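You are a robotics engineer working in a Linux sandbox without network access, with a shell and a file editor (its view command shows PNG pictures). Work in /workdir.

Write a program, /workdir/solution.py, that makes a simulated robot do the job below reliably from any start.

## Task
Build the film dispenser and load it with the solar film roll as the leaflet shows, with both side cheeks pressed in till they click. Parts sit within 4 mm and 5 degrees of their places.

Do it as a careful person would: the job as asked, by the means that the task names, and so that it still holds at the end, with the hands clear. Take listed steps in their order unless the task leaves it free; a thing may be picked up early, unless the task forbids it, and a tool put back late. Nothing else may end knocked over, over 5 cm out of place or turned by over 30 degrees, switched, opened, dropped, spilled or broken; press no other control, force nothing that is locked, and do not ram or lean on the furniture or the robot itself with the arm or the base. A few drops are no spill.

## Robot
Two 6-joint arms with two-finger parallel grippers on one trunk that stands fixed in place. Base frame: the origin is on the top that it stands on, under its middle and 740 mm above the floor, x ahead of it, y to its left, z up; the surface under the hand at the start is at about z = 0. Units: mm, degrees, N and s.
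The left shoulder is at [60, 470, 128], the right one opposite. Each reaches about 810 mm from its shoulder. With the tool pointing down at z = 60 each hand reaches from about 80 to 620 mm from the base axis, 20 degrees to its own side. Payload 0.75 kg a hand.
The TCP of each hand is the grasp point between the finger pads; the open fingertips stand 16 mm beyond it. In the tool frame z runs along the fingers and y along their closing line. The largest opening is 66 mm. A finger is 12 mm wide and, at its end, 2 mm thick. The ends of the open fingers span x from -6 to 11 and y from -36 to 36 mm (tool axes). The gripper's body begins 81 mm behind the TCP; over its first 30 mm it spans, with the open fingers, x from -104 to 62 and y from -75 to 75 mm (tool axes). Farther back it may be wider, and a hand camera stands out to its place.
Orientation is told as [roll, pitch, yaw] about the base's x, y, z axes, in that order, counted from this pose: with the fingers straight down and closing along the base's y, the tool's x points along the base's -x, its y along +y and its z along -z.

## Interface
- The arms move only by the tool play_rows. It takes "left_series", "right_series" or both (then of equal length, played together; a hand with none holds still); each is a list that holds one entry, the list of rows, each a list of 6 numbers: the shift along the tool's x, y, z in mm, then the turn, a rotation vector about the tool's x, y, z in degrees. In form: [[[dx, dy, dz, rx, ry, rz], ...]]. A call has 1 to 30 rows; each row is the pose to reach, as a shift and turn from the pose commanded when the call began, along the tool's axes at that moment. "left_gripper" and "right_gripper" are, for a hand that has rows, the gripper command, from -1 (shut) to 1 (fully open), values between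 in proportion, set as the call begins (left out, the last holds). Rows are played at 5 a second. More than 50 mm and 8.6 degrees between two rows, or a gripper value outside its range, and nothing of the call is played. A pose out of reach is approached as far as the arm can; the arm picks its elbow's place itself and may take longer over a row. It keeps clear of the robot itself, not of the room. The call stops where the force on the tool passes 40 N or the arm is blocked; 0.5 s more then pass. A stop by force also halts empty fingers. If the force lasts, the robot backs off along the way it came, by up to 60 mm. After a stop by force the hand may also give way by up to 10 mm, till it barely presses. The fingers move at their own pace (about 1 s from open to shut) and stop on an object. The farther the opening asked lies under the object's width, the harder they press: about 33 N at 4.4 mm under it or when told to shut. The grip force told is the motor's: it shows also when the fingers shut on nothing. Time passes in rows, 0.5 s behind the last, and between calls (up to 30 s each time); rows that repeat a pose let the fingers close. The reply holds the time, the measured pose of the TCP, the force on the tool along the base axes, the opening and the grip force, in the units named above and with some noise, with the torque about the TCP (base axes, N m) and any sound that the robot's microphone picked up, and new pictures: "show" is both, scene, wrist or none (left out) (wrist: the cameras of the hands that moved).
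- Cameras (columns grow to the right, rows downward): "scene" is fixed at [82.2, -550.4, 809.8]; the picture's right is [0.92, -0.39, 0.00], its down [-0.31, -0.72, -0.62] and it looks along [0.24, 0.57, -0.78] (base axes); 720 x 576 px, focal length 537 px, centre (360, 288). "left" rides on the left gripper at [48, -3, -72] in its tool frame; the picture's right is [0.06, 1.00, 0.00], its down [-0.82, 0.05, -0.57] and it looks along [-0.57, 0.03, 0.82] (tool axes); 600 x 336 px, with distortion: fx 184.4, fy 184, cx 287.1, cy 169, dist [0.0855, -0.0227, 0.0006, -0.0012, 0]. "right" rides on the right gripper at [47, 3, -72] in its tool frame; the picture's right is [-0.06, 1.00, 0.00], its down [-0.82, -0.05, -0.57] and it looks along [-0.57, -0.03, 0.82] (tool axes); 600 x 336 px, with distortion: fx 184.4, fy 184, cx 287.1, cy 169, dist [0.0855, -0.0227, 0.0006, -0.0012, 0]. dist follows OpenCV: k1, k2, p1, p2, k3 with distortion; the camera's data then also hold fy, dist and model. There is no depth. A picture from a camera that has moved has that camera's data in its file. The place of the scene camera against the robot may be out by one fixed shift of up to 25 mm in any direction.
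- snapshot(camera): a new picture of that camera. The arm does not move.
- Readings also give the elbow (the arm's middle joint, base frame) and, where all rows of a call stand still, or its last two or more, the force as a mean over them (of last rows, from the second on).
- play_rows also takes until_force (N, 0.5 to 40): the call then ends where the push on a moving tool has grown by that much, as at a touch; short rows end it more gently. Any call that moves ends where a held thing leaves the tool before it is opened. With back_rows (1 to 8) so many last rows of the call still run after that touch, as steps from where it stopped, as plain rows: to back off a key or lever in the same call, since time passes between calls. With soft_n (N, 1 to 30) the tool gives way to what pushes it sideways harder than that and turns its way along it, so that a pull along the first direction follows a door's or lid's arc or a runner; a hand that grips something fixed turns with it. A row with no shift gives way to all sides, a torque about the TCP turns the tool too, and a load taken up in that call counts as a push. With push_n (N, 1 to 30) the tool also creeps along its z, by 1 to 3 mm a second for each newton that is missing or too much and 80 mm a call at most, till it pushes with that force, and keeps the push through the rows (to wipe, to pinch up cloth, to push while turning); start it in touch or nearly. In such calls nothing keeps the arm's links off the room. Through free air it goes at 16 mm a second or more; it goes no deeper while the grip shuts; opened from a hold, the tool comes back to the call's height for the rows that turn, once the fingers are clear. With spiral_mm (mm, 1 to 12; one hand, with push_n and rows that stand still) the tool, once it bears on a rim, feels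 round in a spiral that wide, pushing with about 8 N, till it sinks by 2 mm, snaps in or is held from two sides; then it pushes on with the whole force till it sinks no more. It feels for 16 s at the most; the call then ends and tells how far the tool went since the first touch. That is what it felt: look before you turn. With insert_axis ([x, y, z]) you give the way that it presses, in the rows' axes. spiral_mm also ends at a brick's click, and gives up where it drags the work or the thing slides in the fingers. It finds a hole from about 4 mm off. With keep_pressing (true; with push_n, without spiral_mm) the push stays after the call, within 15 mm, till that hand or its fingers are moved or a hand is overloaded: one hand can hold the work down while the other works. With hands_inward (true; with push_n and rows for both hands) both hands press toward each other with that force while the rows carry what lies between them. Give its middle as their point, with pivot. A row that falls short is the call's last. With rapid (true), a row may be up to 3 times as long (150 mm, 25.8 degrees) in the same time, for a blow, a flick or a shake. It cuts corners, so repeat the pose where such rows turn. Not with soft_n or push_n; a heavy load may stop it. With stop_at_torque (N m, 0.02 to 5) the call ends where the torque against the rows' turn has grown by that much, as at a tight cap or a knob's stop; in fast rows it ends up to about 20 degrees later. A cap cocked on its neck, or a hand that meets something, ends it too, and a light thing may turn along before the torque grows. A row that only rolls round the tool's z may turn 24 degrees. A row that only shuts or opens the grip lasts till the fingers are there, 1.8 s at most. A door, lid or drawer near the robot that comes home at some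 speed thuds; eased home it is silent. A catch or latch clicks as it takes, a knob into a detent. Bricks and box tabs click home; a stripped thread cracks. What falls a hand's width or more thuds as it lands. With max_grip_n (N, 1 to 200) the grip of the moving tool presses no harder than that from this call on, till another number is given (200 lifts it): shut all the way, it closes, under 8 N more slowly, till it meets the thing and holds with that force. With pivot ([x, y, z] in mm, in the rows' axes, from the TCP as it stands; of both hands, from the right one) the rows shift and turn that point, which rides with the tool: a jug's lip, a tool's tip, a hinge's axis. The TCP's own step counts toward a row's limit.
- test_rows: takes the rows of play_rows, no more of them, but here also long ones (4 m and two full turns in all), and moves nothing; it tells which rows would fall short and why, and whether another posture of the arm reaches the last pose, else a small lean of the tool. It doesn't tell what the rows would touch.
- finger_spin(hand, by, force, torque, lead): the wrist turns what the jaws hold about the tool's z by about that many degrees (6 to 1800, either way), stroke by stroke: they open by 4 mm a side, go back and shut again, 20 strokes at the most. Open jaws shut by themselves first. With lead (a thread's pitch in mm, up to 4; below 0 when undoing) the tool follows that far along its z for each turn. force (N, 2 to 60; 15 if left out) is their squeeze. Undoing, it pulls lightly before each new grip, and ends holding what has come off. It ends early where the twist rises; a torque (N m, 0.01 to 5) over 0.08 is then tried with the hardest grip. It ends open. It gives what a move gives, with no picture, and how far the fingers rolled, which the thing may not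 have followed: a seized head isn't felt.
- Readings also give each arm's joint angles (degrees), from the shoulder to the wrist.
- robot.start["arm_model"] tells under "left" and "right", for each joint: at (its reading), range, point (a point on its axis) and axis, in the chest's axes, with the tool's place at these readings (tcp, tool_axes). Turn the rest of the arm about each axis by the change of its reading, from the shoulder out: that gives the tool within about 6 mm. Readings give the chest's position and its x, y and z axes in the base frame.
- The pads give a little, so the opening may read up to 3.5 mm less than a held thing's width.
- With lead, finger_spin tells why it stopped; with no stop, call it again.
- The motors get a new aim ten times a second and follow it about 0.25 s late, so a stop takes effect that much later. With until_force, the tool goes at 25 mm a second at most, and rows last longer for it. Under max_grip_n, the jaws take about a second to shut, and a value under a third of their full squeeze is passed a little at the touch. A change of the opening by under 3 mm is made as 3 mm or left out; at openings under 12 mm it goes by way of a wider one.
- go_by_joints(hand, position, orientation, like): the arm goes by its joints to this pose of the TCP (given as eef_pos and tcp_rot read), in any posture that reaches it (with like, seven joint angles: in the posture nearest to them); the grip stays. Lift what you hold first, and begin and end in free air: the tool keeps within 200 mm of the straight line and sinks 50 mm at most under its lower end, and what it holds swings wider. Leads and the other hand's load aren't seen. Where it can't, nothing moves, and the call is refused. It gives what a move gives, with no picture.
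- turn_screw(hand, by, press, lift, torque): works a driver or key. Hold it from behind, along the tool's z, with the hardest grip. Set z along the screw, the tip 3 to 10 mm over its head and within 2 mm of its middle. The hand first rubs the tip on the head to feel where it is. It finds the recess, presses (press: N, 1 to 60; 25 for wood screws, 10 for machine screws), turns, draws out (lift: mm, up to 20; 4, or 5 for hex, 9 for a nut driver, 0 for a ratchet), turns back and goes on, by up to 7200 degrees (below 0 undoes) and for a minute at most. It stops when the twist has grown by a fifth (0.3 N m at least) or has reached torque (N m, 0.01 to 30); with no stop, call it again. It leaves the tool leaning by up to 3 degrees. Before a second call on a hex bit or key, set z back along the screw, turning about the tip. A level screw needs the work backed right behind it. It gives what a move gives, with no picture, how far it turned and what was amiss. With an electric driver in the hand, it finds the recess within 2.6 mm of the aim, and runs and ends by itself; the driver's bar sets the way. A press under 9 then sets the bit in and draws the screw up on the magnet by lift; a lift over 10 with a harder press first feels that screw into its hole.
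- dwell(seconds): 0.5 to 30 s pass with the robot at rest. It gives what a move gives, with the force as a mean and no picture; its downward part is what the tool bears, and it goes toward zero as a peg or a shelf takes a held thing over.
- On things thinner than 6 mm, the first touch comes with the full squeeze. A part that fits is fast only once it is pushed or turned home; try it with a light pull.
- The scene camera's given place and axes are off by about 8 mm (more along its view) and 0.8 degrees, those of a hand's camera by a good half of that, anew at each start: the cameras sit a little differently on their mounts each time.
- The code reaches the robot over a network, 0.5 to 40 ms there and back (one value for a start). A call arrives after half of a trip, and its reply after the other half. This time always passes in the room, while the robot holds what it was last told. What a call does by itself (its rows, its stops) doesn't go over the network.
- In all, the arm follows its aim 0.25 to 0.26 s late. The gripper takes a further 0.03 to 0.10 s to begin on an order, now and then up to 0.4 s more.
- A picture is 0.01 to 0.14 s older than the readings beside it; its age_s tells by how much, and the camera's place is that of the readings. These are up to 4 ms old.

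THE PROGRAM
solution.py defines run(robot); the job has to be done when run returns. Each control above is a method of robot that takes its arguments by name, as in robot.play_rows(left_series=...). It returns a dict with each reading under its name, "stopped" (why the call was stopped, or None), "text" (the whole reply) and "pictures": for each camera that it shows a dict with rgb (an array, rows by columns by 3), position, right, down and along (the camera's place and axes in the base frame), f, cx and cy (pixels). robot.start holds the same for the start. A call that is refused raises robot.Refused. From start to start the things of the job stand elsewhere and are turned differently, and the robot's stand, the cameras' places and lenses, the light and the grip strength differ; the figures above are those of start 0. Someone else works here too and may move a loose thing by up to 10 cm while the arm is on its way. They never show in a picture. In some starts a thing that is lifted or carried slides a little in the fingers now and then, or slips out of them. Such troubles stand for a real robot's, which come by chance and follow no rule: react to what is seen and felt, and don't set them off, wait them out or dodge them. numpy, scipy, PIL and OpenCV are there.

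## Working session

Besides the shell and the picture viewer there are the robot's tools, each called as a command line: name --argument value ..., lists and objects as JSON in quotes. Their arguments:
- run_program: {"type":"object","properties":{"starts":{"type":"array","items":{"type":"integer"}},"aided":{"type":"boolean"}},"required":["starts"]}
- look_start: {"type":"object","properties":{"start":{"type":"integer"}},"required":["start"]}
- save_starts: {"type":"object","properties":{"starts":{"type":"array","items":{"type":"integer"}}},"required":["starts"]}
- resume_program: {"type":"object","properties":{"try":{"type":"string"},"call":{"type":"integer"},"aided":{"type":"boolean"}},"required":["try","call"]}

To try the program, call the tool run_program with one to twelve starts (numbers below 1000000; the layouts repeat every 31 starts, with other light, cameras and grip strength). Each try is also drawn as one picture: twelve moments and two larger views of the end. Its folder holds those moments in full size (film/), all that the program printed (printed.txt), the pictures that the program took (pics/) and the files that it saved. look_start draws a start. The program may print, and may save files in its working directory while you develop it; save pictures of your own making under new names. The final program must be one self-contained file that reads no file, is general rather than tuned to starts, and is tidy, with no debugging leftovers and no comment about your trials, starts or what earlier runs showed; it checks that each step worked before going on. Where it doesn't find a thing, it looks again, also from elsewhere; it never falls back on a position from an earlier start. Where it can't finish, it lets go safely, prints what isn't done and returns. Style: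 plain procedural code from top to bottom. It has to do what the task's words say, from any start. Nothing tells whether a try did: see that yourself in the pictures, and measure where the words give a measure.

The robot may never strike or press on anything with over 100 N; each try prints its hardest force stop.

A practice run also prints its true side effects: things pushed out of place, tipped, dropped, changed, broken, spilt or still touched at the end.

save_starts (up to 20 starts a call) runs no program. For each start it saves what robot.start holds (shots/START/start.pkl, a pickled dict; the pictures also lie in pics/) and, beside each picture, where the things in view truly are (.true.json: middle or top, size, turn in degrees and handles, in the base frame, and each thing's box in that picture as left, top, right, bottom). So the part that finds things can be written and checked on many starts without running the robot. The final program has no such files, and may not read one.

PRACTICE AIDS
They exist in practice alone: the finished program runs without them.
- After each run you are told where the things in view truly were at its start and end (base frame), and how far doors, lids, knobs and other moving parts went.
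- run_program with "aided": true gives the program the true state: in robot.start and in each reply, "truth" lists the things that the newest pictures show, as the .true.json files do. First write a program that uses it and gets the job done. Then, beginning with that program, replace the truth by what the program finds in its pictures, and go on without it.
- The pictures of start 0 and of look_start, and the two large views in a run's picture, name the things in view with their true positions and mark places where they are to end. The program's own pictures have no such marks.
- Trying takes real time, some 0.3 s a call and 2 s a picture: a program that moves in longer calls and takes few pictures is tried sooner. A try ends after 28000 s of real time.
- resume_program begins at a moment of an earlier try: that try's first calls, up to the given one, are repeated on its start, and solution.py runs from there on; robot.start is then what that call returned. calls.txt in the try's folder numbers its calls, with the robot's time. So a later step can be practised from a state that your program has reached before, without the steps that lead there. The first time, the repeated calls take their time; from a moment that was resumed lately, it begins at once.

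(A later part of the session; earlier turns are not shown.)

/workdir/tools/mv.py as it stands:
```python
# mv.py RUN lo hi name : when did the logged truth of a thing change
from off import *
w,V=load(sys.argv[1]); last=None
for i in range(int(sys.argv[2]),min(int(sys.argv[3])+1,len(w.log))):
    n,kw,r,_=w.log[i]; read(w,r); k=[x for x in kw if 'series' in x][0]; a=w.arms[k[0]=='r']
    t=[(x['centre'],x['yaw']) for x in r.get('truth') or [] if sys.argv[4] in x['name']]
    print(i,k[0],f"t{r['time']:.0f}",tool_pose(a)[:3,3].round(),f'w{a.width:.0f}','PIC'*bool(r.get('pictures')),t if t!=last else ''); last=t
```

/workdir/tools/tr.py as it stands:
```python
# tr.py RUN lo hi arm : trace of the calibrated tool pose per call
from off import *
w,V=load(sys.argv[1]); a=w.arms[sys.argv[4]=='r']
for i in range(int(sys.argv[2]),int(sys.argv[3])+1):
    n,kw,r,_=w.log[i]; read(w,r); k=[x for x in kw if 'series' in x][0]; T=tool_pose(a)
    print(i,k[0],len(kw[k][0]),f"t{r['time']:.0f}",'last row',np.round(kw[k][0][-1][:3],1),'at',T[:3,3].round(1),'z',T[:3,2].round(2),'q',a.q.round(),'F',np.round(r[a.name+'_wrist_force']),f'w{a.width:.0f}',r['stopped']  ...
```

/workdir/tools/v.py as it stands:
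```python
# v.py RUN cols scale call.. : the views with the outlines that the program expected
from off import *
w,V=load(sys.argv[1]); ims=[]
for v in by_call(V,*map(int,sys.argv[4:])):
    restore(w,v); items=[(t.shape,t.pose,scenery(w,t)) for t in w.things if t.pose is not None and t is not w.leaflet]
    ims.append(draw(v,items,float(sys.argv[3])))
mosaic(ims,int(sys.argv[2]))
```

View /workdir/view/c.png

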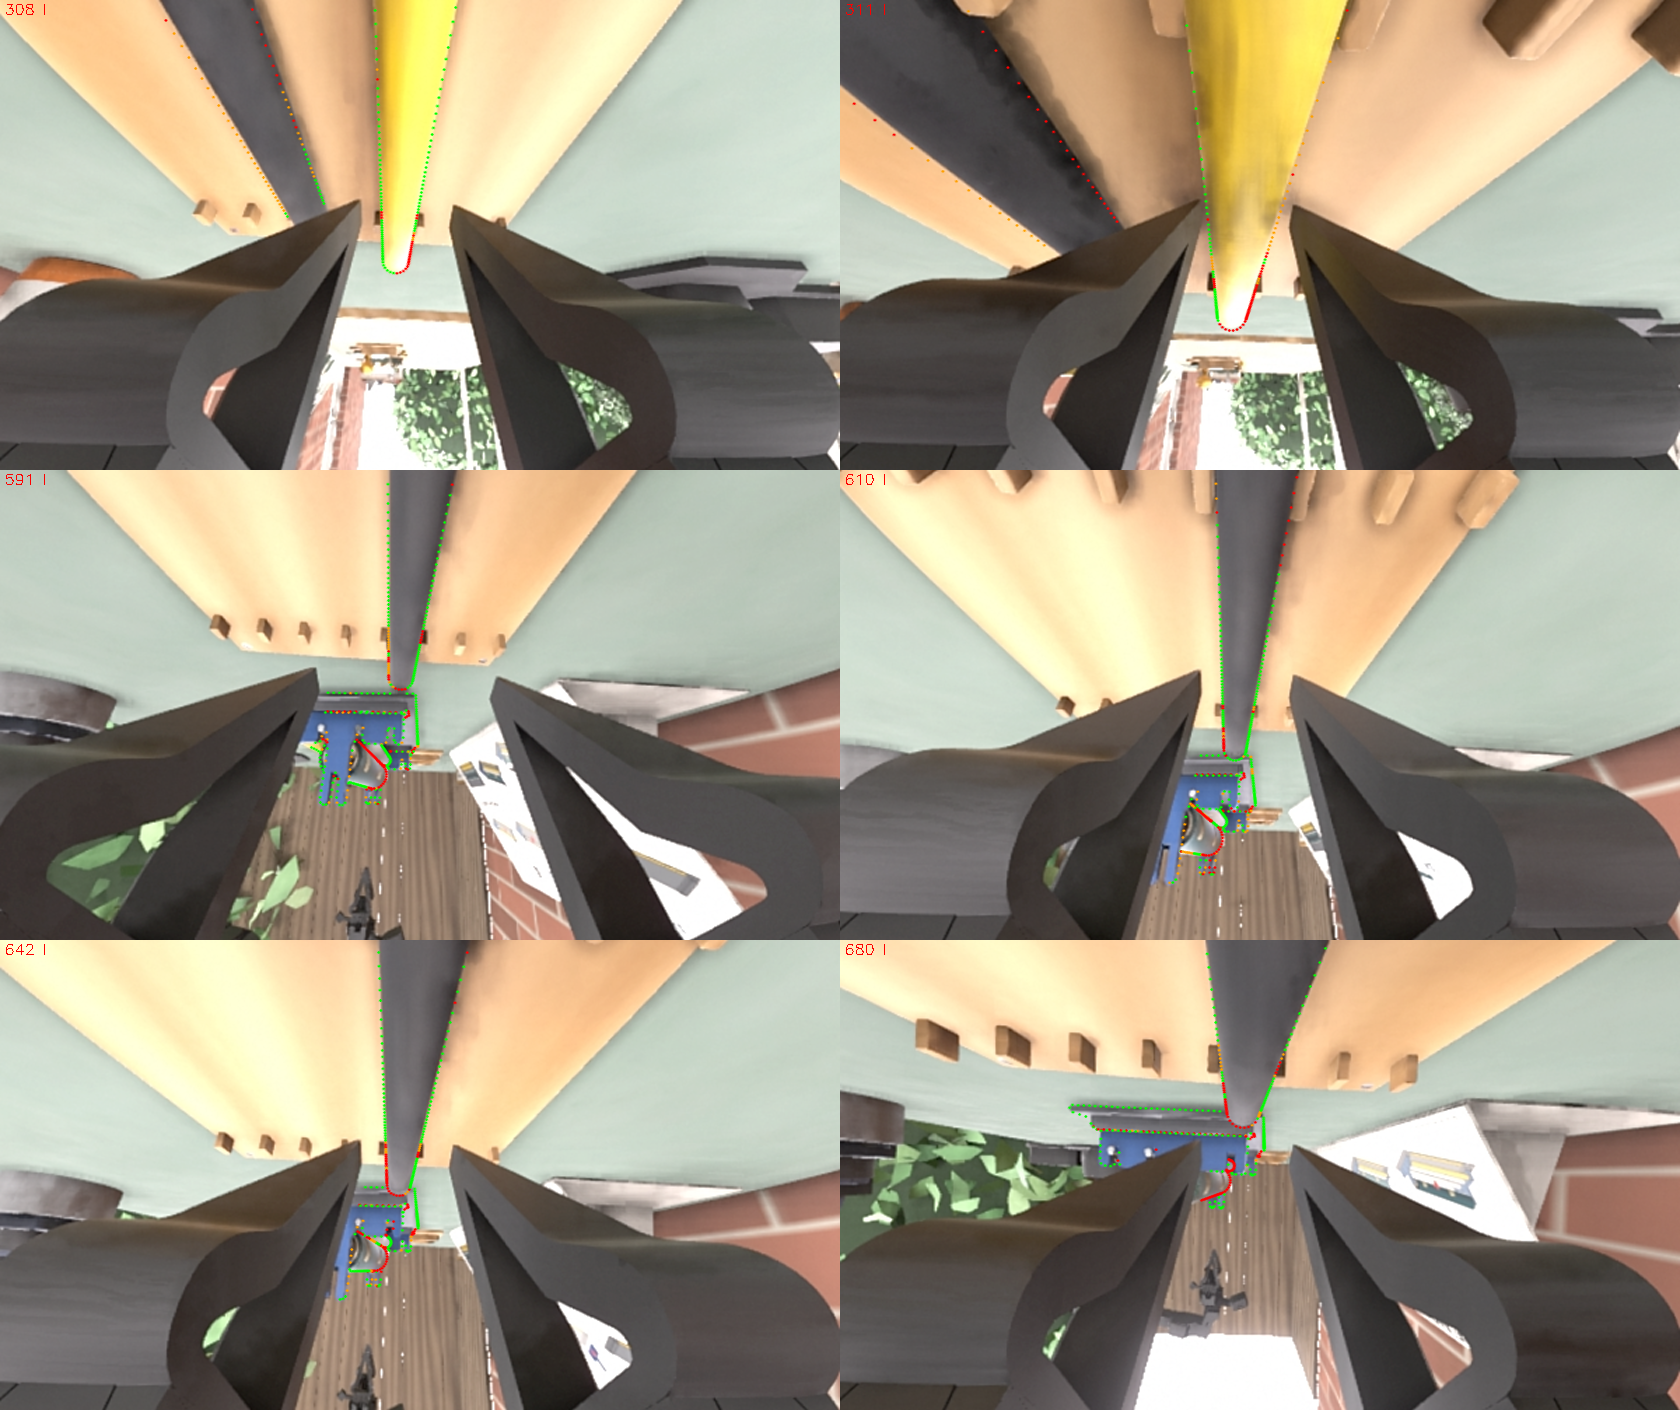

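```bash
cd /workdir/tools; python3 moves.py $(ls ../runs | grep 015_); cd ..; for r in runs/015_*; do echo == $r; grep -v "^  " $r/notes.txt | grep -v "brake roller is not where\|guide roller is not where" | cut -c1-150; done
```

```text
015_start1 503 brake roller [372.0, -70.0, 115.0] -86.0 -> [372.0, -70.0, 111.0] -86.0 tcp dist before/after 19 18
015_start10 137 carrying roller [528.0, 222.0, 11.0] -89.0 -> [531.0, 171.0, 11.0] -89.0 tcp dist before/after 82 80
015_start11 207 carrying roller [231.0, -120.0, 47.0] 173.0 -> [231.0, -120.0, 43.0] 173.0 tcp dist before/after 12 12
015_start11 318 solar film roll [301.0, -284.0, 27.0] 8.0 -> [301.0, -284.0, 94.0] 8.0 tcp dist before/after 3 71
015_start11 319 solar film roll [301.0, -284.0, 94.0] 8.0 -> [286.0, -179.0, 207.0] 90.0 tcp dist before/after 4 155
015_start11 320 solar film roll [286.0, -179.0, 207.0] 90.0 -> [227.0, -98.0, 177.0] 174.0 tcp dist before/after 7 99
015_start11 326 solar film roll [227.0, -98.0, 177.0] 174.0 -> [234.0, -97.0, 180.0] 174.0 tcp dist before/after 10 17
015_start11 332 solar film roll [234.0, -97.0, 180.0] 174.0 -> [233.0, -96.0, 165.0] 174.0 tcp dist before/after 8 12
015_start11 335 solar film roll [233.0, -96.0, 165.0] 174.0 -> [233.0, -95.0, 147.0] 174.0 tcp dist before/after 9 16
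015_start11 336 solar film roll [233.0, -95.0, 147.0] 174.0 -> [234.0, -96.0, 129.0] 174.0 tcp dist before/after 9 16
015_start11 337 solar film roll [234.0, -96.0, 129.0] 174.0 -> [233.0, -95.0, 110.0] 174.0 tcp dist before/after 9 16
015_start11 338 solar film roll [233.0, -95.0, 110.0] 174.0 -> [232.0, -96.0, 91.0] 174.0 tcp dist before/after 9 16
015_start11 339 solar film roll [232.0, -96.0, 91.0] 174.0 -> [232.0, -97.0, 75.0] 174.0 tcp dist before/after 9 15
015_start3 411 brake roller [207.0, 4.0, 125.0] -92.0 -> [207.0, 2.0, 111.0] -92.0 tcp dist before/after 23 16
015_start30 277 carrying roller [419.0, -26.0, 47.0] -90.0 -> [419.0, -26.0, 43.0] -90.0 tcp dist before/after 32 33
015_start5 488 solar film roll [126.0, -158.0, 31.0] 108.0 -> [132.0, -158.0, 27.0] 108.0 tcp dist before/after 15 14
015_start5 489 solar film roll [132.0, -158.0, 27.0] 108.0 -> [128.0, -159.0, 27.0] 108.0 tcp dist before/after 16 69
015_start5 581 solar film roll [361.0, -105.0, 81.0] 97.0 -> [366.0, -104.0, 73.0] 96.0 tcp dist before/after 15 15
015_start6 184 carrying roller [193.0, 128.0, 11.0] -76.0 -> [252.0, 177.0, 11.0] -99.0 tcp dist before/after 85 51
015_start6 499 solar film roll [200.0, -351.0, 44.0] 174.0 -> [198.0, -352.0, 33.0] 174.0 tcp dist before/after 11 11
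015_start7 397 guide roller [316.0, -79.0, 47.0] -19.0 -> [316.0, -80.0, 43.0] -19.0 tcp dist before/after 22 21
015_start8 347 solar film roll [332.0, -14.0, 78.0] -91.0 -> [334.0, -14.0, 74.0] -93.0 tcp dist before/after 21 21
015_start9 228 guide roller [307.0, 3.0, 11.0] 179.0 -> [228.0, -1.0, 11.0] 179.0 tcp dist before/after 324 84
== runs/015_start0
193 While fitting the carrying roller: something is in the way of the left hand.
461 While fitting the brake roller: something is in the way of the left hand.
503 The dispenser is built and loaded.
503 calls 504 pictures 151 cpu 140 time 1126.7
== runs/015_start1
511 The dispenser is built and loaded.
511 calls 512 pictures 147 cpu 149 time 1218.3
== runs/015_start10
138 While fitting the carrying roller: the carrying roller is not where it was.
356 While fitting the brake roller: something is in the way of the left hand.
468 The dispenser is built and loaded.
468 calls 469 pictures 133 cpu 154 time 1181.9
== runs/015_start11
158 While fitting the carrying roller: the carrying roller is not where it was.
410 The dispenser is built and loaded.
410 calls 411 pictures 123 cpu 126 time 966.9
== runs/015_start3
411 While fitting the brake roller: the left hand was stopped: stopped in row 6 (left hand): the held thing left the tool; the commanded pose is now t
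426 While fitting the brake roller: no hand can bring the brake roller to its seat.
426 While fitting the brake roller: no hand can bring the brake roller to its seat.
426 While fitting the brake roller: no hand can bring the brake roller to its seat.
426 While fitting the brake roller: no hand can bring the brake roller to its seat.
426 While fitting the brake roller: no hand can bring the brake roller to its seat.
426 While fitting the brake roller: no hand can bring the brake roller to its seat.
426 While fitting the brake roller: no hand can bring the brake roller to its seat.
426 While fitting the brake roller: no hand can bring the brake roller to its seat.
426 While fitting the brake roller: no hand can bring the brake roller to its seat.
426 Giving up, because the brake roller could not be fitted. Not fitted: brake roller.
426 calls 427 pictures 128 cpu 163 time 1022.8
== runs/015_start30
163 While fitting the carrying roller: something is in the way of the left hand.
333 While fitting the film roll: the film roll is not where it was.
369 While fitting the film roll: something is in the way of the right hand.
563 The dispenser is built and loaded.
563 calls 564 pictures 165 cpu 158 time 1325.6
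== runs/015_start4
351 While fitting the guide roller: the left hand was stopped: stopped in row 10 (left hand): the held thing left the tool; the commanded pose is now 
575 While fitting the brake roller: the left hand was stopped: stopped in row 8 (left hand): the held thing left the tool; the commanded pose is now t
646 The dispenser is built and loaded.
646 calls 647 pictures 184 cpu 191 time 1595.7
== runs/015_start5
151 While fitting the side cheek: something is in the way of the right hand.
217 While fitting the carrying roller: something is in the way of the right hand.
477 While fitting the film roll: something is in the way of the right hand.
481 While fitting the film roll: the right hand cannot bring the film roll to its seat.
481 While fitting the film roll: the right hand cannot bring the film roll to its seat.
513 While fitting the film roll: the film roll is not where it was.
533 While fitting the film roll: the film roll is not where it was.
790 The dispenser is built and loaded.
790 calls 791 pictures 223 cpu 228 time 1942.2
== runs/015_start6
188 While fitting the carrying roller: the carrying roller is not where it was.
453 While fitting the film roll: something is in the way of the right hand.
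488 While fitting the film roll: something is in the way of the right hand.
492 While fitting the film roll: the right hand cannot bring the film roll to its seat.
790 While fitting the brake roller: something is in the way of the left hand.
834 The dispenser is built and loaded.
834 calls 835 pictures 231 cpu 231 time 1987.2
== runs/015_start7
105 While fitting the side cheek: something is in the way of the right hand.
212 While fitting the carrying roller: the carrying roller cannot be made out in the hand.
413 While fitting the film roll: the film roll is not where it was.
430 While fitting the film roll: the film roll is not where it was.
643 The dispenser is built and loaded.
643 calls 644 pictures 187 cpu 184 time 1527.5
== runs/015_start8
453 The dispenser is built and loaded.
453 calls 454 pictures 132 cpu 138 time 1052.3
== runs/015_start9
390 The dispenser is built and loaded.
390 calls 391 pictures 121 cpu 124 time 924.0
```

```bash
cd /workdir/tools; python3 v.py 015_start5 3 1.05 419 423 426 434 435 441 510 513 533 547 550 553
```

```text
(no output)
```

View /workdir/view/c.png

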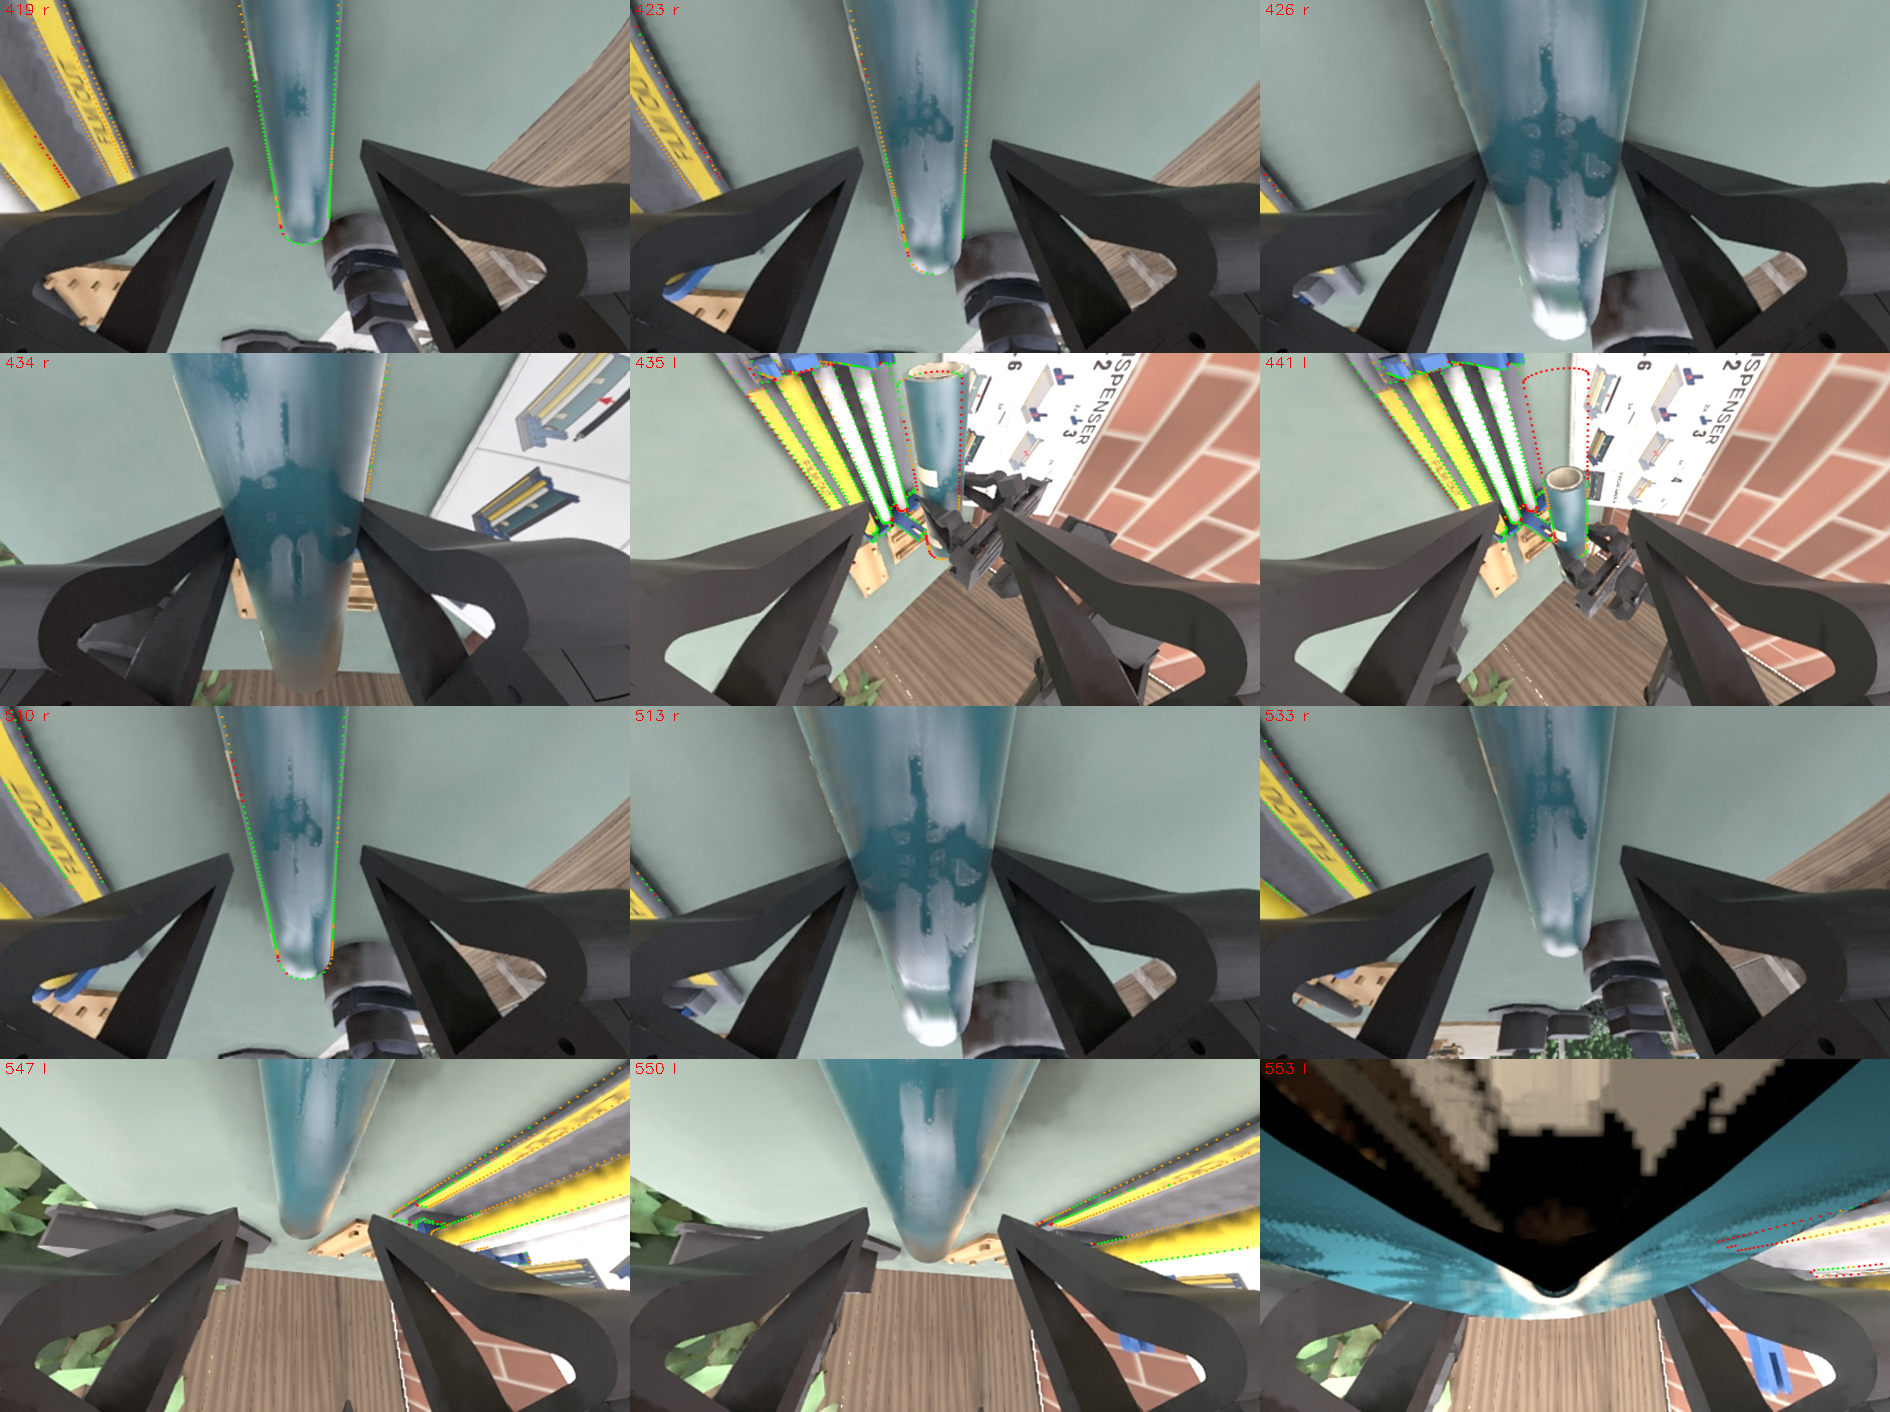

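```bash
cd /workdir/tools; cat sights.py ev.py ih.py; cd ..; grep -h -B14 "shut" runs/015_*/notes.txt | grep "PLAN" | awk '{print $3,$4,$(NF-2),$(NF-1)}' | sort | uniq -c | sort -k2,3 -k4n | head -70
```

```text
# sights.py RUN.. : refit every logged sight; seated ones (S) should come out near zero
from off import *
def pairs(V):
    for a,b in zip(V,V[1:]):
        if b.call==a.call+1 and 'sight' in a.note['where'] and 'sight' in b.note['where']: yield a,b
def subject(w,a):
    ld=a.note['loads'][a.arm.name=='right']
    if ld: return w.parts[ld[0]],True
    return min([p for p in w.parts if p.pose is not None],key=lambda p:norm(p.pose[:2,3]-w.base.pose[:2,3])),False
if __name__=='__main__':
  for run in sys.argv[2:]:
    w,V=load(run); print(run); last=None
    for a,b in pairs(V):
        restore(w,b); p,held=subject(w,a)
        if (held and last is p and sys.argv[1]=='few') or (run=='013_start12' and a.call>205): continue
        last=p; sp=p.kind.spread_in_hand if held else (1.5,4,4,.01 if p.kind.round else 2,2,2)
        f,g=fit([a,b],[guess(p.shape,p.pose,sp),guess(w.base.shape,w.base.pose,BASE_SPREAD)],scenery(w,p,w.base),trusted=a)
        rel=unstep(inv(g.pose@inv(w.base.pose)@p.pose)@f.pose)
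        print(b.call,p.kind.name[:5],'H' if held else 'S',' '.join(f'{x:5.1f}' for x in rel),f'| n{f.count} {f.share:.2f} {f.support:.2f} | n{g.count} {g.share:.2f} {g.support:.2f}')
# ev.py cheek|rod RUN.. : refit all logged sights of held parts; foot (cheek) or middle in the tool's frame, per hold
from sights import *
from ih import true_of
import os
for run in sys.argv[2:]:
    w,V=load(run); holds=[]; last=None; t0=time.time()
    for a,b in pairs(V):
        restore(w,b); p,held=subject(w,a)
        if not held: last=None; continue
        if p.kind.round!=(sys.argv[1]=='rod'): continue
        if p is not last: holds.append([]); last=p
        f,g=firm_fit(w,[a,b],[guess(p.shape,p.pose,p.kind.spread_in_hand),guess(w.base.shape,w.base.pose,BASE_SPREAD)],scenery(w,p,w.base))
        tool=tool_pose(a.arm,a.reading+a.arm.errors[:6]); t=true_of(a,p); e=np.full(3,np.nan)
        if t and p.kind.round:
            tb=true_poses(w,'base',a.truth+b.truth)[0]; tb=tb@turn(Z,unstep(inv(tb)@g.pose)[5]); e=(inv(g.pose)@f.pose)[:3,3]-apply(inv(tb),np.array([t['centre']]))[0]
        holds[-1].append((b.call,p.kind.name[:5],inv(tool)@f.pose@shift(0,0,0 if p.kind.round else -72),f,g,e))
    for h in holds:
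        if os.environ.get("ALL"): print(*[f"\n  {x[0]} {unstep(inv(h[0][2])@x[2]).round(1)} {x[3].share:.2f} {x[3].support:.2f} {x[5].round(1)}" for x in h])
        D=np.array([unstep(inv(h[0][2])@x[2]) for x in h]); D-=np.median(D,0)
        print(run,h[0][1],h[0][0],len(h),'worst',abs(D).max(0).round(1),'share',*[f'{min(getattr(x[i],k) for x in h):.2f}' for i in(3,4) for k in('share','support')],'n',min(x[3].count for x in h),*(['err',np.abs([x[5] for x in h]).max(0).round(1)] if sys.argv[1]=='rod' else []))
    print(round(time.time()-t0),'s')
# ih.py RUN : believed vs true place of the held part (in the part's believed axes) at each picture
from off import *
N={'side cheek':'side cheek','film roll':'solar film roll'}
def true_of(v,p):
    c=[t for t in v.truth or [] if t['name']==N.get(p.kind.name,p.kind.name)]
    if not c: return None
    return min(c,key=lambda t:norm(np.array(t['centre'])-p.pose[:3,3]))
if __name__=='__main__':
  w,V=load(sys.argv[1]); lo,hi=map(int,sys.argv[2:4]) if len(sys.argv)>2 else (0,9999)
  for v in V:
    if not lo<=v.call<=hi: continue
    ld=v.note['loads'][v.arm.name=='right']
    if not ld: continue
    restore(w,v); p=w.parts[ld[0]]; t=true_of(v,p)
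    if not t: continue
    c=np.array(t['centre']); tool=tool_pose(v.arm,v.reading+v.arm.errors[:6])
    print(v.call,p.kind.name[:5],v.note['where'][1][:5],'true in tool',apply(inv(tool),c[None])[0].round(1),'believed',(ld[1]@[0,0,-12*(not p.kind.round),1])[:3].round(1),'true',c,t['yaw'],t['tilt'],t['foot_top_z'])
      3 brake roller -20 40
      1 brake roller -15 40
      1 brake roller 0 -20
      1 brake roller 0 -40
      1 brake roller 0 0
      1 brake roller 0 40
      2 brake roller 0 20
      1 brake roller 20 20
      1 brake roller 30 -20
      1 brake roller 30 0
      2 brake roller 45 0
      1 brake roller 55 40
      2 brake roller 55 20
      6 carrying roller 0 0
      6 carrying roller 5 0
      1 carrying roller 10 0
      1 carrying roller 15 -20
      1 carrying roller 20 -20
      2 carrying roller 20 0
      3 carrying roller 25 0
      7 carrying roller 30 0
     11 film roll 0 0
      1 film roll 5 0
      2 film roll 10 0
      1 film roll 15 0
      1 film roll 25 0
      1 film roll 35 0
      1 guide roller -10 20
      2 guide roller -10 40
      2 guide roller 0 20
      3 guide roller 0 0
      2 guide roller 5 0
      1 guide roller 25 -20
      2 guide roller 35 20
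      1 guide roller 40 -20
     17 side cheek 0 0
      1 side cheek 15 0
      1 side cheek 20 0
      2 side cheek 25 0
      2 side cheek 35 0
      1 side cheek 50 0
```

```bash
cd /workdir; sed -n '/^  3[89][0-9] PLAN\|^  37[0-9] PLAN/,$p' runs/015_start3/notes.txt | cut -c1-260 | tail -42; cd tools; python3 tr.py 015_start3 406 414 l | cut -c1-420
```

```text
  381 PLAN brake roller left 18 lean/slide/roll 0 20 0 
  384 above 3.7 0.4 2.6 -0.0 -0.4 -0.3 n67 sh0.68 sup0.15 sd 3.0 0.3 1.8
  384 moved -32.5 -1.9 6.3 0.0 -0.9 -0.0
  388 above -3.1 0.0 2.8 -0.0 0.0 -0.1 n83 sh0.75 sup0.57 sd 2.4 0.1 1.5
  388 moved -11.2 -1.5 8.7 -0.0 0.2 -0.3
  391 above -1.0 -0.0 0.5 0.0 0.0 0.0 n62 sh0.60 sup0.27 sd 2.7 0.2 1.1
  391 moved -17.3 -0.0 0.9 0.0 0.3 0.0
  392 shut 20.2 -18.2 -0.6 -0.1 0.1 -0.4 -0.0
  399 part 0.0 0.0 0.2 0.0 0.1 0.0 n136 sh0.94 sup0.96 sd 1.0 0.1 0.6
  399 base 0.2 -0.0 -0.1 0.0 0.0 0.0 n368 sh0.63 sup0.62 sd 1.0 0.1 0.4
  399 miss 26.3 -2.1 -10.3 -0.2 -0.7 -0.5
  405 part -0.2 -0.1 0.5 0.0 -0.0 -0.1 n148 sh0.90 sup0.83 sd 1.0 0.1 0.5
  405 base 0.1 0.1 1.7 0.0 0.0 -0.1 n368 sh0.65 sup0.62 sd 1.0 0.1 0.5
  405 miss -0.8 -0.7 1.0 -0.2 0.2 0.4
  409 part 0.3 -0.1 0.2 -0.0 -0.0 0.0 n146 sh0.89 sup0.88 sd 0.9 0.1 0.6
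  409 base -0.1 0.2 1.4 -0.1 0.0 0.1 n351 sh0.60 sup0.61 sd 0.9 0.1 0.4
  409 miss 0.8 0.0 -0.2 0.1 -0.0 -0.4
411 While fitting the brake roller: the left hand was stopped: stopped in row 6 (left hand): the held thing left the tool; the commanded pose is now the measured one.
  424 locate brake roller 214.5 0.2 120.5 -3.9 3.2 87.7 n146 sh0.45 sup0.12 sd 1.5 0.7 1.6
  424 locate brake roller 257.3 -8.0 44.8 -0.1 0.1 87.6 n6 sh0.38 sup0.18 sd 2.4 5.4 5.7
  424 locate brake roller 247.1 -35.1 64.6 0.4 -0.4 87.9 n127 sh0.71 sup0.45 sd 1.0 0.8 2.3
426 While fitting the brake roller: no hand can bring the brake roller to its seat.
426 While fitting the brake roller: no hand can bring the brake roller to its seat.
426 While fitting the brake roller: no hand can bring the brake roller to its seat.
426 While fitting the brake roller: no hand can bring the brake roller to its seat.
426 While fitting the brake roller: no hand can bring the brake roller to its seat.
426 While fitting the brake roller: no hand can bring the brake roller to its seat.
426 While fitting the brake roller: no hand can bring the brake roller to its seat.
426 While fitting the brake roller: no hand can bring the brake roller to its seat.
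426 While fitting the brake roller: no hand can bring the brake roller to its seat.
426 Giving up, because the brake roller could not be fitted. Not fitted: brake roller.
426 calls 427 pictures 128 cpu 163 time 1022.8
406 l 6 t970 last row [ 0.3  0.5 13.2] at [212.6  11.3 174.1] z [ 0. -0. -1.] q [ -72.   25.   64.    0.   90. -160.] F [-1.  4. -5.] w20 
407 l 6 t971 last row [ 0.3  0.6 13.5] at [212.3  10.5 160.1] z [ 0. -0. -1.] q [ -72.   26.   67.   -0.   87. -160.] F [ 0.  1. -4.] w20 
408 l 1 t972 last row [0. 0. 0.] at [212.3  10.5 160.2] z [ 0. -0. -1.] q [ -72.   26.   67.   -0.   87. -160.] F [ 0.  1. -4.] w20 
409 r 1 t973 last row [ 0.  0. -0.] at [212.3  10.5 160.3] z [ 0. -0. -1.] q [ -72.   26.   67.   -0.   87. -160.] F [-1. -1. -4.] w20 
410 l 6 t975 last row [ 0.8  0.8 15.3] at [212.8  11.1 145.6] z [ 0.   -0.01 -1.  ] q [ -72.   26.   70.    0.   84. -160.] F [ 1.  0. -3.] w20 
411 l 6 t977 last row [ 1.2  0.4 14.9] at [212.7   9.7 138.5] z [ 0.01 -0.02 -1.  ] q [ -72.   25.   72.    0.   82. -160.] F [ 0.  0. -0.] w0 stopped in row 6 (left hand): the held thing left the tool; the commanded pose is now the measured one
412 r 14 t981 last row [ -85.5  -72.  -152.8] at [212.6   9.8 138.6] z [ 0.01 -0.02 -1.  ] q [ -72.   25.   72.    0.   82. -160.] F [-1.  1. -1.] w0 
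413 r 13 t984 last row [ -34.4 -146.  -112.1] at [212.5   9.8 138.6] z [ 0.01 -0.02 -1.  ] q [ -72.   25.   72.    0.   82. -160.] F [0. 2. 0.] w0 
414 l 7 t986 last row [-0. -0.  0.] at [212.5   9.5 138.5] z [ 0.01 -0.03 -1.  ] q [ -72.   25.   72.    0.   82. -160.] F [ 1. -3.  0.] w8 
```

```bash
cd /workdir; awk '$1>=325 && $1<=400' runs/015_start4/notes.txt | cut -c1-200; awk '$1>=535 && $1<=600' runs/015_start4/notes.txt | cut -c1-200; cd tools; python3 mv.py 015_start4 346 354 guide | cut -c1-200;  python3 mv.py 015_start4 570 578 brake | cut -c1-200
```

```text
  325 above -0.4 0.0 -0.0 0.0 -0.1 -0.0 n75 sh0.66 sup0.43 sd 3.1 0.1 0.8
  325 moved -59.9 -0.3 -0.1 0.0 -0.8 -0.1
325 While fitting the guide roller: the guide roller is not where it was.
  337 locate guide roller 359.7 250.7 21.8 0.1 -0.1 89.8 n302 sh0.94 sup0.93 sd 0.8 0.7 0.9
  338 PLAN guide roller left 39 lean/slide/roll -10 40 0 
  341 above -0.9 1.1 -0.2 -0.0 -0.2 -0.2 n99 sh0.87 sup0.86 sd 1.6 0.2 1.7
  341 moved -0.9 1.1 -0.2 -0.0 -0.2 -0.2
  346 above -0.5 0.2 0.3 -0.0 -0.1 0.0 n101 sh0.94 sup0.94 sd 1.7 0.1 1.5
  346 moved -0.5 0.2 0.3 -0.0 -0.1 0.0
  349 above -1.2 -0.0 0.0 -0.0 0.1 0.0 n99 sh0.98 sup0.98 sd 1.9 0.1 0.9
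  349 moved -1.2 -0.0 0.0 -0.0 0.1 0.0
  350 shut 21.2 -0.2 -0.7 -0.8 -0.0 0.1 0.1
351 While fitting the guide roller: the left hand was stopped: stopped in row 10 (left hand): the held thing left the tool; the commanded pose is now the measured one.
  362 locate guide roller 358.4 253.6 21.9 0.0 -0.0 89.8 n298 sh0.92 sup0.90 sd 0.8 0.7 0.9
  364 PLAN guide roller left 39 lean/slide/roll -10 40 0 
  367 above -1.1 1.3 -0.1 0.0 -0.1 -0.1 n96 sh0.85 sup0.84 sd 1.5 0.2 1.7
  367 moved -1.1 1.3 -0.1 0.0 -0.1 -0.1
  371 above -1.2 0.1 0.1 -0.0 -0.2 0.0 n102 sh0.95 sup0.95 sd 1.7 0.1 1.5
  371 moved -1.2 0.1 0.1 -0.0 -0.2 0.0
  374 above -0.6 0.0 -0.0 -0.0 0.0 0.0 n97 sh0.98 sup0.98 sd 1.8 0.1 0.9
  374 moved -0.6 0.0 -0.0 -0.0 0.0 0.0
  375 shut 21.2 -1.3 -1.6 -0.7 0.3 -0.0 -0.1
  382 part 2.1 1.4 -2.7 0.0 0.2 0.6 n141 sh0.89 sup0.72 sd 0.9 0.2 0.6
  382 base 0.9 -1.1 -0.3 -0.2 -0.2 -0.1 n493 sh0.75 sup0.63 sd 0.9 0.4 0.7
  382 miss 3.4 1.9 0.1 -0.1 0.1 0.5
  388 part 0.1 0.3 0.7 0.0 0.0 -0.2 n133 sh0.82 sup0.68 sd 1.0 0.4 0.7
  388 base -0.3 0.2 -0.6 -0.1 -0.3 0.0 n495 sh0.75 sup0.56 sd 1.0 0.4 0.7
  388 miss -0.3 0.3 -0.0 0.2 -0.0 -0.0
  394 part -1.2 -0.5 0.1 0.0 -0.3 0.2 n138 sh0.91 sup0.72 sd 0.6 0.2 0.5
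  394 base 0.5 -0.6 0.5 -0.4 -0.2 -0.0 n443 sh0.77 sup0.73 sd 0.5 0.1 0.2
  394 miss -0.5 -0.2 0.3 -0.3 -0.2 0.1
  396 in -1.3 -1.3 2.3 
  536 above 0.9 0.2 0.1 0.0 -0.0 0.0 n79 sh0.86 sup0.75 sd 3.3 0.2 0.8
  536 moved 36.1 0.1 -0.4 0.1 0.5 -0.1
536 While fitting the brake roller: the brake roller is not where it was.
  547 locate brake roller 415.0 251.0 21.1 -0.2 0.1 89.8 n308 sh0.90 sup0.89 sd 1.3 0.7 0.9
  549 PLAN brake roller left 57 lean/slide/roll 30 -20 0 
  552 above -1.9 0.0 0.1 -0.0 0.0 -0.0 n81 sh0.88 sup0.44 sd 3.1 0.2 1.4
  552 moved 44.3 -0.6 -2.0 0.0 0.3 -0.1
552 While fitting the brake roller: the brake roller is not where it was.
  561 locate brake roller 415.1 252.7 18.2 -0.3 0.3 89.7 n269 sh0.88 sup0.66 sd 1.1 0.7 2.0
  563 PLAN brake roller left 59 lean/slide/roll -20 40 0 
  567 above 0.6 1.8 0.4 0.0 0.1 0.0 n99 sh0.82 sup0.82 sd 1.4 0.1 1.7
  567 moved 0.6 1.8 0.4 0.0 0.1 0.0
  570 above -0.0 -0.0 0.3 -0.0 0.1 0.0 n87 sh0.76 sup0.74 sd 1.6 0.1 1.5
  570 moved 0.3 0.0 1.3 0.0 0.6 0.0
  573 above 0.2 -0.1 0.7 -0.0 -0.3 0.1 n56 sh0.55 sup0.52 sd 1.6 0.2 1.1
  573 moved 0.2 -0.1 0.7 -0.0 -0.3 0.1
  574 shut 21.5 1.1 -0.9 1.5 -0.1 0.6 0.2
575 While fitting the brake roller: the left hand was stopped: stopped in row 8 (left hand): the held thing left the tool; the commanded pose is now the measured one.
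  587 locate brake roller 414.5 253.1 20.9 -0.1 0.1 89.7 n297 sh0.94 sup0.93 sd 0.8 0.7 0.9
  588 PLAN brake roller left 59 lean/slide/roll -20 40 0 
  591 above 0.4 1.2 -0.4 -0.0 0.1 -0.1 n107 sh0.89 sup0.89 sd 1.4 0.1 1.7
  591 moved 0.4 1.2 -0.4 -0.0 0.1 -0.1
  595 above 0.3 0.1 -0.4 0.0 0.1 0.0 n82 sh0.71 sup0.70 sd 1.5 0.1 1.5
  595 moved 0.3 0.1 -0.4 0.0 0.1 0.0
  598 above 0.7 0.3 -0.0 0.0 0.0 0.0 n57 sh0.55 sup0.52 sd 1.7 0.2 1.1
  598 moved 0.7 0.3 -0.0 0.0 0.0 0.0
  599 shut 21.5 0.4 -0.6 0.4 0.3 -0.0 -0.0
346 l t866 [358. 291.  73.] w34 PIC [([363.0, 250.0, 20.0], -90.0)]
347 l t868 [359. 291.  52.] w34  
348 l t870 [359. 290.  32.] w34  
349 l t871 [359. 290.  32.] w34 PIC 
350 l t873 [359. 290.  32.] w21  [([362.0, 250.0, 20.0], -90.0)]
351 l t876 [361. 289. 103.] w0  [([362.0, 252.0, 20.0], -90.0)]
352 l t878 [361. 289. 103.] w8  
353 l t881 [360. 302. 171.] w8  
354 l t884 [360. 302. 171.] w66  
570 l t1437 [414. 296.  68.] w34 PIC [([418.0, 250.0, 20.0], -90.0)]
571 l t1439 [413. 296.  48.] w34  
572 l t1441 [415. 295.  27.] w34  
573 l t1442 [415. 295.  27.] w34 PIC 
574 l t1445 [415. 296.  27.] w22  
575 l t1448 [413. 295.  92.] w0  [([418.0, 252.0, 20.0], -90.0)]
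576 l t1450 [413. 295.  92.] w8  
577 l t1452 [413. 320. 156.] w8  
578 l t1455 [412. 320. 156.] w66  
```

```bash
cd /workdir; for x in 0:193 0:461 30:163 30:369 6:453 6:488 6:790 7:105 10:356 7:212; do s=${x%:*}; c=${x#*:}; echo "=== $x"; awk -v c=$c '$2=="PLAN" && $1<=c {p=$0} $1>=c-9 && $1<=c && $2!="base" && $2!="above" {l=l"\n"$0} END{print p l}' runs/015_start$s/notes.txt | cut -c1-130; done
```

```text
=== 0:193
  168 PLAN carrying roller left 16 lean/slide/roll 5 0 0 
  186 part 3.8 0.4 -1.9 -0.0 -0.2 0.8 n124 sh0.81 sup0.77 sd 1.1 0.1 0.6
  186 miss 3.0 -2.3 -1.7 0.2 -0.4 0.5
  192 part 0.4 0.0 -0.6 -0.0 0.0 0.0 n144 sh0.93 sup0.73 sd 1.1 0.1 0.6
  192 miss 0.7 -2.4 3.0 -0.5 -0.2 -0.1
193 While fitting the carrying roller: something is in the way of the left hand.
=== 0:461
  424 PLAN brake roller left 30 lean/slide/roll 0 20 0 
  453 part 0.3 -0.2 0.3 -0.0 0.0 -0.1 n147 sh0.83 sup0.69 sd 1.1 0.1 0.5
  453 miss 1.2 -0.8 -2.9 -0.6 -0.3 0.1
  459 part 0.0 0.3 0.2 -0.0 0.0 -0.0 n154 sh0.86 sup0.70 sd 1.0 0.1 0.5
  459 miss -1.4 0.1 -1.9 0.2 -0.0 0.1
461 While fitting the brake roller: something is in the way of the left hand.
=== 30:163
  152 PLAN carrying roller left 29 lean/slide/roll 30 0 0 
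  156 moved -2.4 -0.1 -0.2 0.0 0.1 0.0
  161 moved -0.8 -0.0 0.0 -0.0 0.0 0.1
163 While fitting the carrying roller: something is in the way of the left hand.
=== 30:369
  345 PLAN film roll right 36 lean/slide/roll 15 0 0 
  362 part -2.7 0.7 1.4 -0.0 -0.9 -0.0 n76 sh0.92 sup0.92 sd 1.2 1.1 1.2
  362 miss -3.4 0.1 3.5 -0.4 -0.9 -0.0
  368 part -0.3 0.5 0.1 -0.0 -0.3 0.1 n74 sh0.89 sup0.90 sd 1.2 1.1 1.2
  368 miss 0.1 0.5 0.6 0.1 -0.2 0.2
369 While fitting the film roll: something is in the way of the right hand.
=== 6:453
  398 PLAN film roll right 7 lean/slide/roll 0 0 0 
  449 part -0.7 0.2 -0.1 -0.0 -0.2 0.0 n30 sh0.71 sup0.77 sd 1.3 1.3 2.2
  449 miss -0.2 0.0 0.3 -0.0 -0.3 -0.4
453 While fitting the film roll: something is in the way of the right hand.
=== 6:488
  398 PLAN film roll right 7 lean/slide/roll 0 0 0 
  483 part -0.9 0.3 -0.0 -0.0 0.1 -0.1 n52 sh0.73 sup0.77 sd 1.1 1.2 1.5
  483 miss -0.7 -0.6 -0.8 -0.2 -0.1 -0.2
488 While fitting the film roll: something is in the way of the right hand.
=== 6:790
  732 PLAN brake roller left 78 lean/slide/roll 55 20 0 
  782 part -0.3 -0.2 0.6 -0.0 -0.4 -0.4 n89 sh0.56 sup0.66 sd 1.0 0.2 0.2
  782 miss 0.2 -0.2 -0.3 -0.2 -0.2 -0.6
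  788 part 0.0 0.1 -0.3 -0.0 -0.2 0.4 n82 sh0.53 sup0.63 sd 1.1 0.2 0.2
  788 miss -0.5 -0.5 -2.5 -0.3 0.1 0.5
790 While fitting the brake roller: something is in the way of the left hand.
=== 7:105
  63 PLAN side cheek right 0 lean/slide/roll 0 0 0 
  96 part -0.0 0.3 0.1 0.0 0.4 -0.1 n113 sh0.63 sup0.35 sd 0.3 0.1 0.3
  96 miss -1.3 2.7 -3.7 0.2 -0.2 -0.2
  102 part -0.2 0.2 0.3 -0.1 -0.2 0.1 n122 sh0.66 sup0.43 sd 0.2 0.1 0.2
  102 miss -0.2 -0.1 1.2 0.0 -0.2 0.1
  103 enter -0.4 0.2 -1.0 -0.2 0.1 -0.0
  104 enter -1.2 -0.3 5.6 -0.7 0.3 0.0
105 While fitting the side cheek: something is in the way of the right hand.
=== 10:356
  344 PLAN brake roller left 58 lean/slide/roll 35 -40 0 
  347 moved 17.2 -0.6 -2.1 0.0 -2.4 0.2
  353 moved 17.5 0.1 0.2 -0.0 0.0 -0.1
356 While fitting the brake roller: something is in the way of the left hand.
=== 7:212
  195 PLAN carrying roller left 32 lean/slide/roll 10 0 0 
  204 moved -1.0 0.0 0.4 0.0 -0.0 0.0
  205 shut 21.1 0.1 0.5 0.2 -0.2 -0.1 -0.1
  212 part 5.1 -0.0 -0.2 -0.0 0.1 -0.0 n122 sh0.74 sup0.11 sd 1.5 0.1 0.5
212 While fitting the carrying roller: the carrying roller cannot be made out in the hand.
```

```bash
cd /workdir/tools; for x in "0 187 193 l" "0 459 461 l" "30 161 163 l" "30 367 369 r" "5 215 217 r" "5 147 151 r" "7 102 105 r"; do set -- $x; echo "== $x"; python3 tr.py 015_start$1 $2 $3 $4 | cut -c1-200; done
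```

```text
== 0 187 193 l
187 l 4 t469 last row [ 2.   2.4 -2.3] at [265.2 -83.1 162.6] z [ 0.04 -0.31 -0.95] q [-68.  37.  48.  -5.  77. -61.] F [-0.  1. -3.] w21 
188 l 4 t470 last row [ 0.7 -1.7 -1.7] at [264.8 -83.8 167.4] z [ 0.03 -0.32 -0.95] q [-68.  37.  47.  -5.  77. -61.] F [ 3. -6. -0.] w21 
189 l 4 t471 last row [0.5 0.7 2.5] at [264.3 -83.7 164.3] z [ 0.03 -0.31 -0.95] q [-68.  38.  48.  -5.  77. -61.] F [-1.  4. -3.] w21 
190 l 4 t473 last row [-0.2 -0.5 -0.3] at [265.2 -85.2 168.4] z [ 0.04 -0.32 -0.95] q [-68.  37.  47.  -5.  77. -61.] F [ 2. -6.  1.] w21 
191 l 1 t473 last row [-0.  0.  0.] at [265.2 -85.1 168.3] z [ 0.04 -0.32 -0.95] q [-68.  37.  47.  -5.  77. -61.] F [ 2. -4.  1.] w21 
192 r 1 t474 last row [ 0. -0.  0.] at [265.2 -85.1 168.1] z [ 0.04 -0.32 -0.95] q [-68.  37.  47.  -5.  77. -61.] F [ 2. -4.  1.] w21 
193 l 7 t478 last row [ 1.5  8.3 19.4] at [264.5 -84.6 140.8] z [ 0.03 -0.31 -0.95] q [-68.  37.  52.  -5.  72. -61.] F [ 3. -6.  0.] w21 
== 0 459 461 l
459 r 1 t1033 last row [ 0. -0.  0.] at [252.2 -64.  147. ] z [-0.02 -0.21 -0.98] q [-68.  37.  51.  -5.  81. 119.] F [ 3. -4. -2.] w21 
460 l 6 t1035 last row [-0.7 -4.1 13.4] at [252.8 -63.3 136.5] z [-0.01 -0.21 -0.98] q [-68.  37.  53.  -5.  79. 119.] F [-0.  1. -3.] w21 
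461 l 6 t1037 last row [-0.8 -4.  13.5] at [252.6 -63.1 130.4] z [-0.01 -0.23 -0.97] q [-68.  36.  56.  -5.  76. 120.] F [ 2. -3.  5.] w21 
== 30 161 163 l
161 l 1 t408 last row [-0. -0.  0.] at [508.8 270.7  61.8] z [ 0.02  0.5  -0.87] q [ -34.   42.   63.   25.   92. -124.] F [ 4. -3. -0.] w34 
162 l 7 t410 last row [10.9  0.1 17.5] at [508.6 270.6  40.2] z [ 0.02  0.5  -0.86] q [ -34.   44.   64.   25.   89. -126.] F [-3.  3. -2.] w34 
163 l 7 t412 last row [10.9  0.  17.5] at [510.2 268.1  36.5] z [ 0.04  0.5  -0.86] q [ -34.   44.   65.   26.   88. -126.] F [-3. -0. 14.] w35 
== 30 367 369 r
367 r 1 t849 last row [ 0. -0.  0.] at [444.4 -22.6 179.4] z [ 0.1   0.25 -0.96] q [ 47.  42.  36.   5.  87. -43.] F [ 1.  1. -2.] w52 
368 l 1 t849 last row [-0.  0. -0.] at [444.4 -22.6 179.3] z [ 0.1   0.25 -0.96] q [ 48.  42.  36.   5.  87. -43.] F [ 1.  1. -2.] w52 
369 r 6 t852 last row [ 3.5  1.1 14. ] at [445.2 -21.5 157.2] z [ 0.1   0.24 -0.96] q [ 48.  42.  41.   5.  83. -43.] F [ 3.  3. -3.] w52 
== 5 215 217 r
215 l 1 t533 last row [-0.  0. -0.] at [ 384.8 -103.8   81.1] z [-0.05  0.42 -0.91] q [ 40.  21.  93.  26.  54. -69.] F [-0.  1. -2.] w21 
216 r 6 t535 last row [ 5.4  1.4 13.7] at [ 385.2 -102.9   68.1] z [-0.04  0.42 -0.9 ] q [ 40.  22.  94.  27.  52. -70.] F [ 3.  1. -0.] w21 
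217 r 6 t537 last row [ 6.3  0.6 12.5] at [ 385.2 -102.8   66.8] z [-0.04  0.43 -0.9 ] q [ 40.  22.  95.  27.  50. -72.] F [-8. -9. 16.] w21 
== 5 147 151 r
147 l 1 t391 last row [ 0.  0. -0.] at [ 377.4 -224.8  118.5] z [ 0. -0. -1.] q [ 38.  11.  97.  -0.  72. 122.] F [-2. -2. -2.] w26 
148 r 4 t393 last row [ 0.9 -3.9  0.1] at [ 373.1 -223.9  116.2] z [ 0.06 -0.   -1.  ] q [ 39.   9. 101.  -3.  68. 124.] F [ 1.  0. -1.] w26 
149 r 5 t394 last row [ 0.  -1.1  8.9] at [ 376.  -223.8  112.3] z [ 0.08  0.01 -1.  ] q [ 39.   9. 101.  -3.  66. 124.] F [1. 1. 5.] w26 
150 r 5 t396 last row [ 0.  -5.5 -0.5] at [ 370.7 -225.1  112.3] z [ 0.08  0.01 -1.  ] q [ 39.   8. 102.  -3.  66. 125.] F [ 0. -1.  3.] w26 
151 r 5 t397 last row [-0.4  5.6  6.9] at [ 373.8 -222.5  109.9] z [ 0.01 -0.   -1.  ] q [ 39.  11.  99.  -1.  70. 122.] F [-3. -1.  9.] w26 
== 7 102 105 r
102 l 1 t294 last row [ 0. -0.  0.] at [ 419.8 -171.7  108.5] z [ 0.02 -0.01 -1.  ] q [  40.   23.   80.   -1.   76. -119.] F [-3. -2. -2.] w26 
103 r 4 t296 last row [ 0.2 -2.8 -1.2] at [ 420.7 -169.7  107.3] z [ 0.   -0.07 -1.  ] q [  41.   26.   77.   -3.   80. -117.] F [-1. -1. -2.] w26 
104 r 5 t297 last row [-0.9 -1.1  8.9] at [ 421.7 -169.   104.9] z [ 0.01 -0.06 -1.  ] q [  41.   26.   77.   -3.   79. -117.] F [-5. -5. -0.] w26 
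105 r 5 t299 last row [-0.2 -5.5 -0.8] at [ 424.9 -164.9  104.8] z [ 0.02 -0.07 -1.  ] q [  41.   27.   76.   -4.   79. -117.] F [-2. -3.  1.] w26 
```

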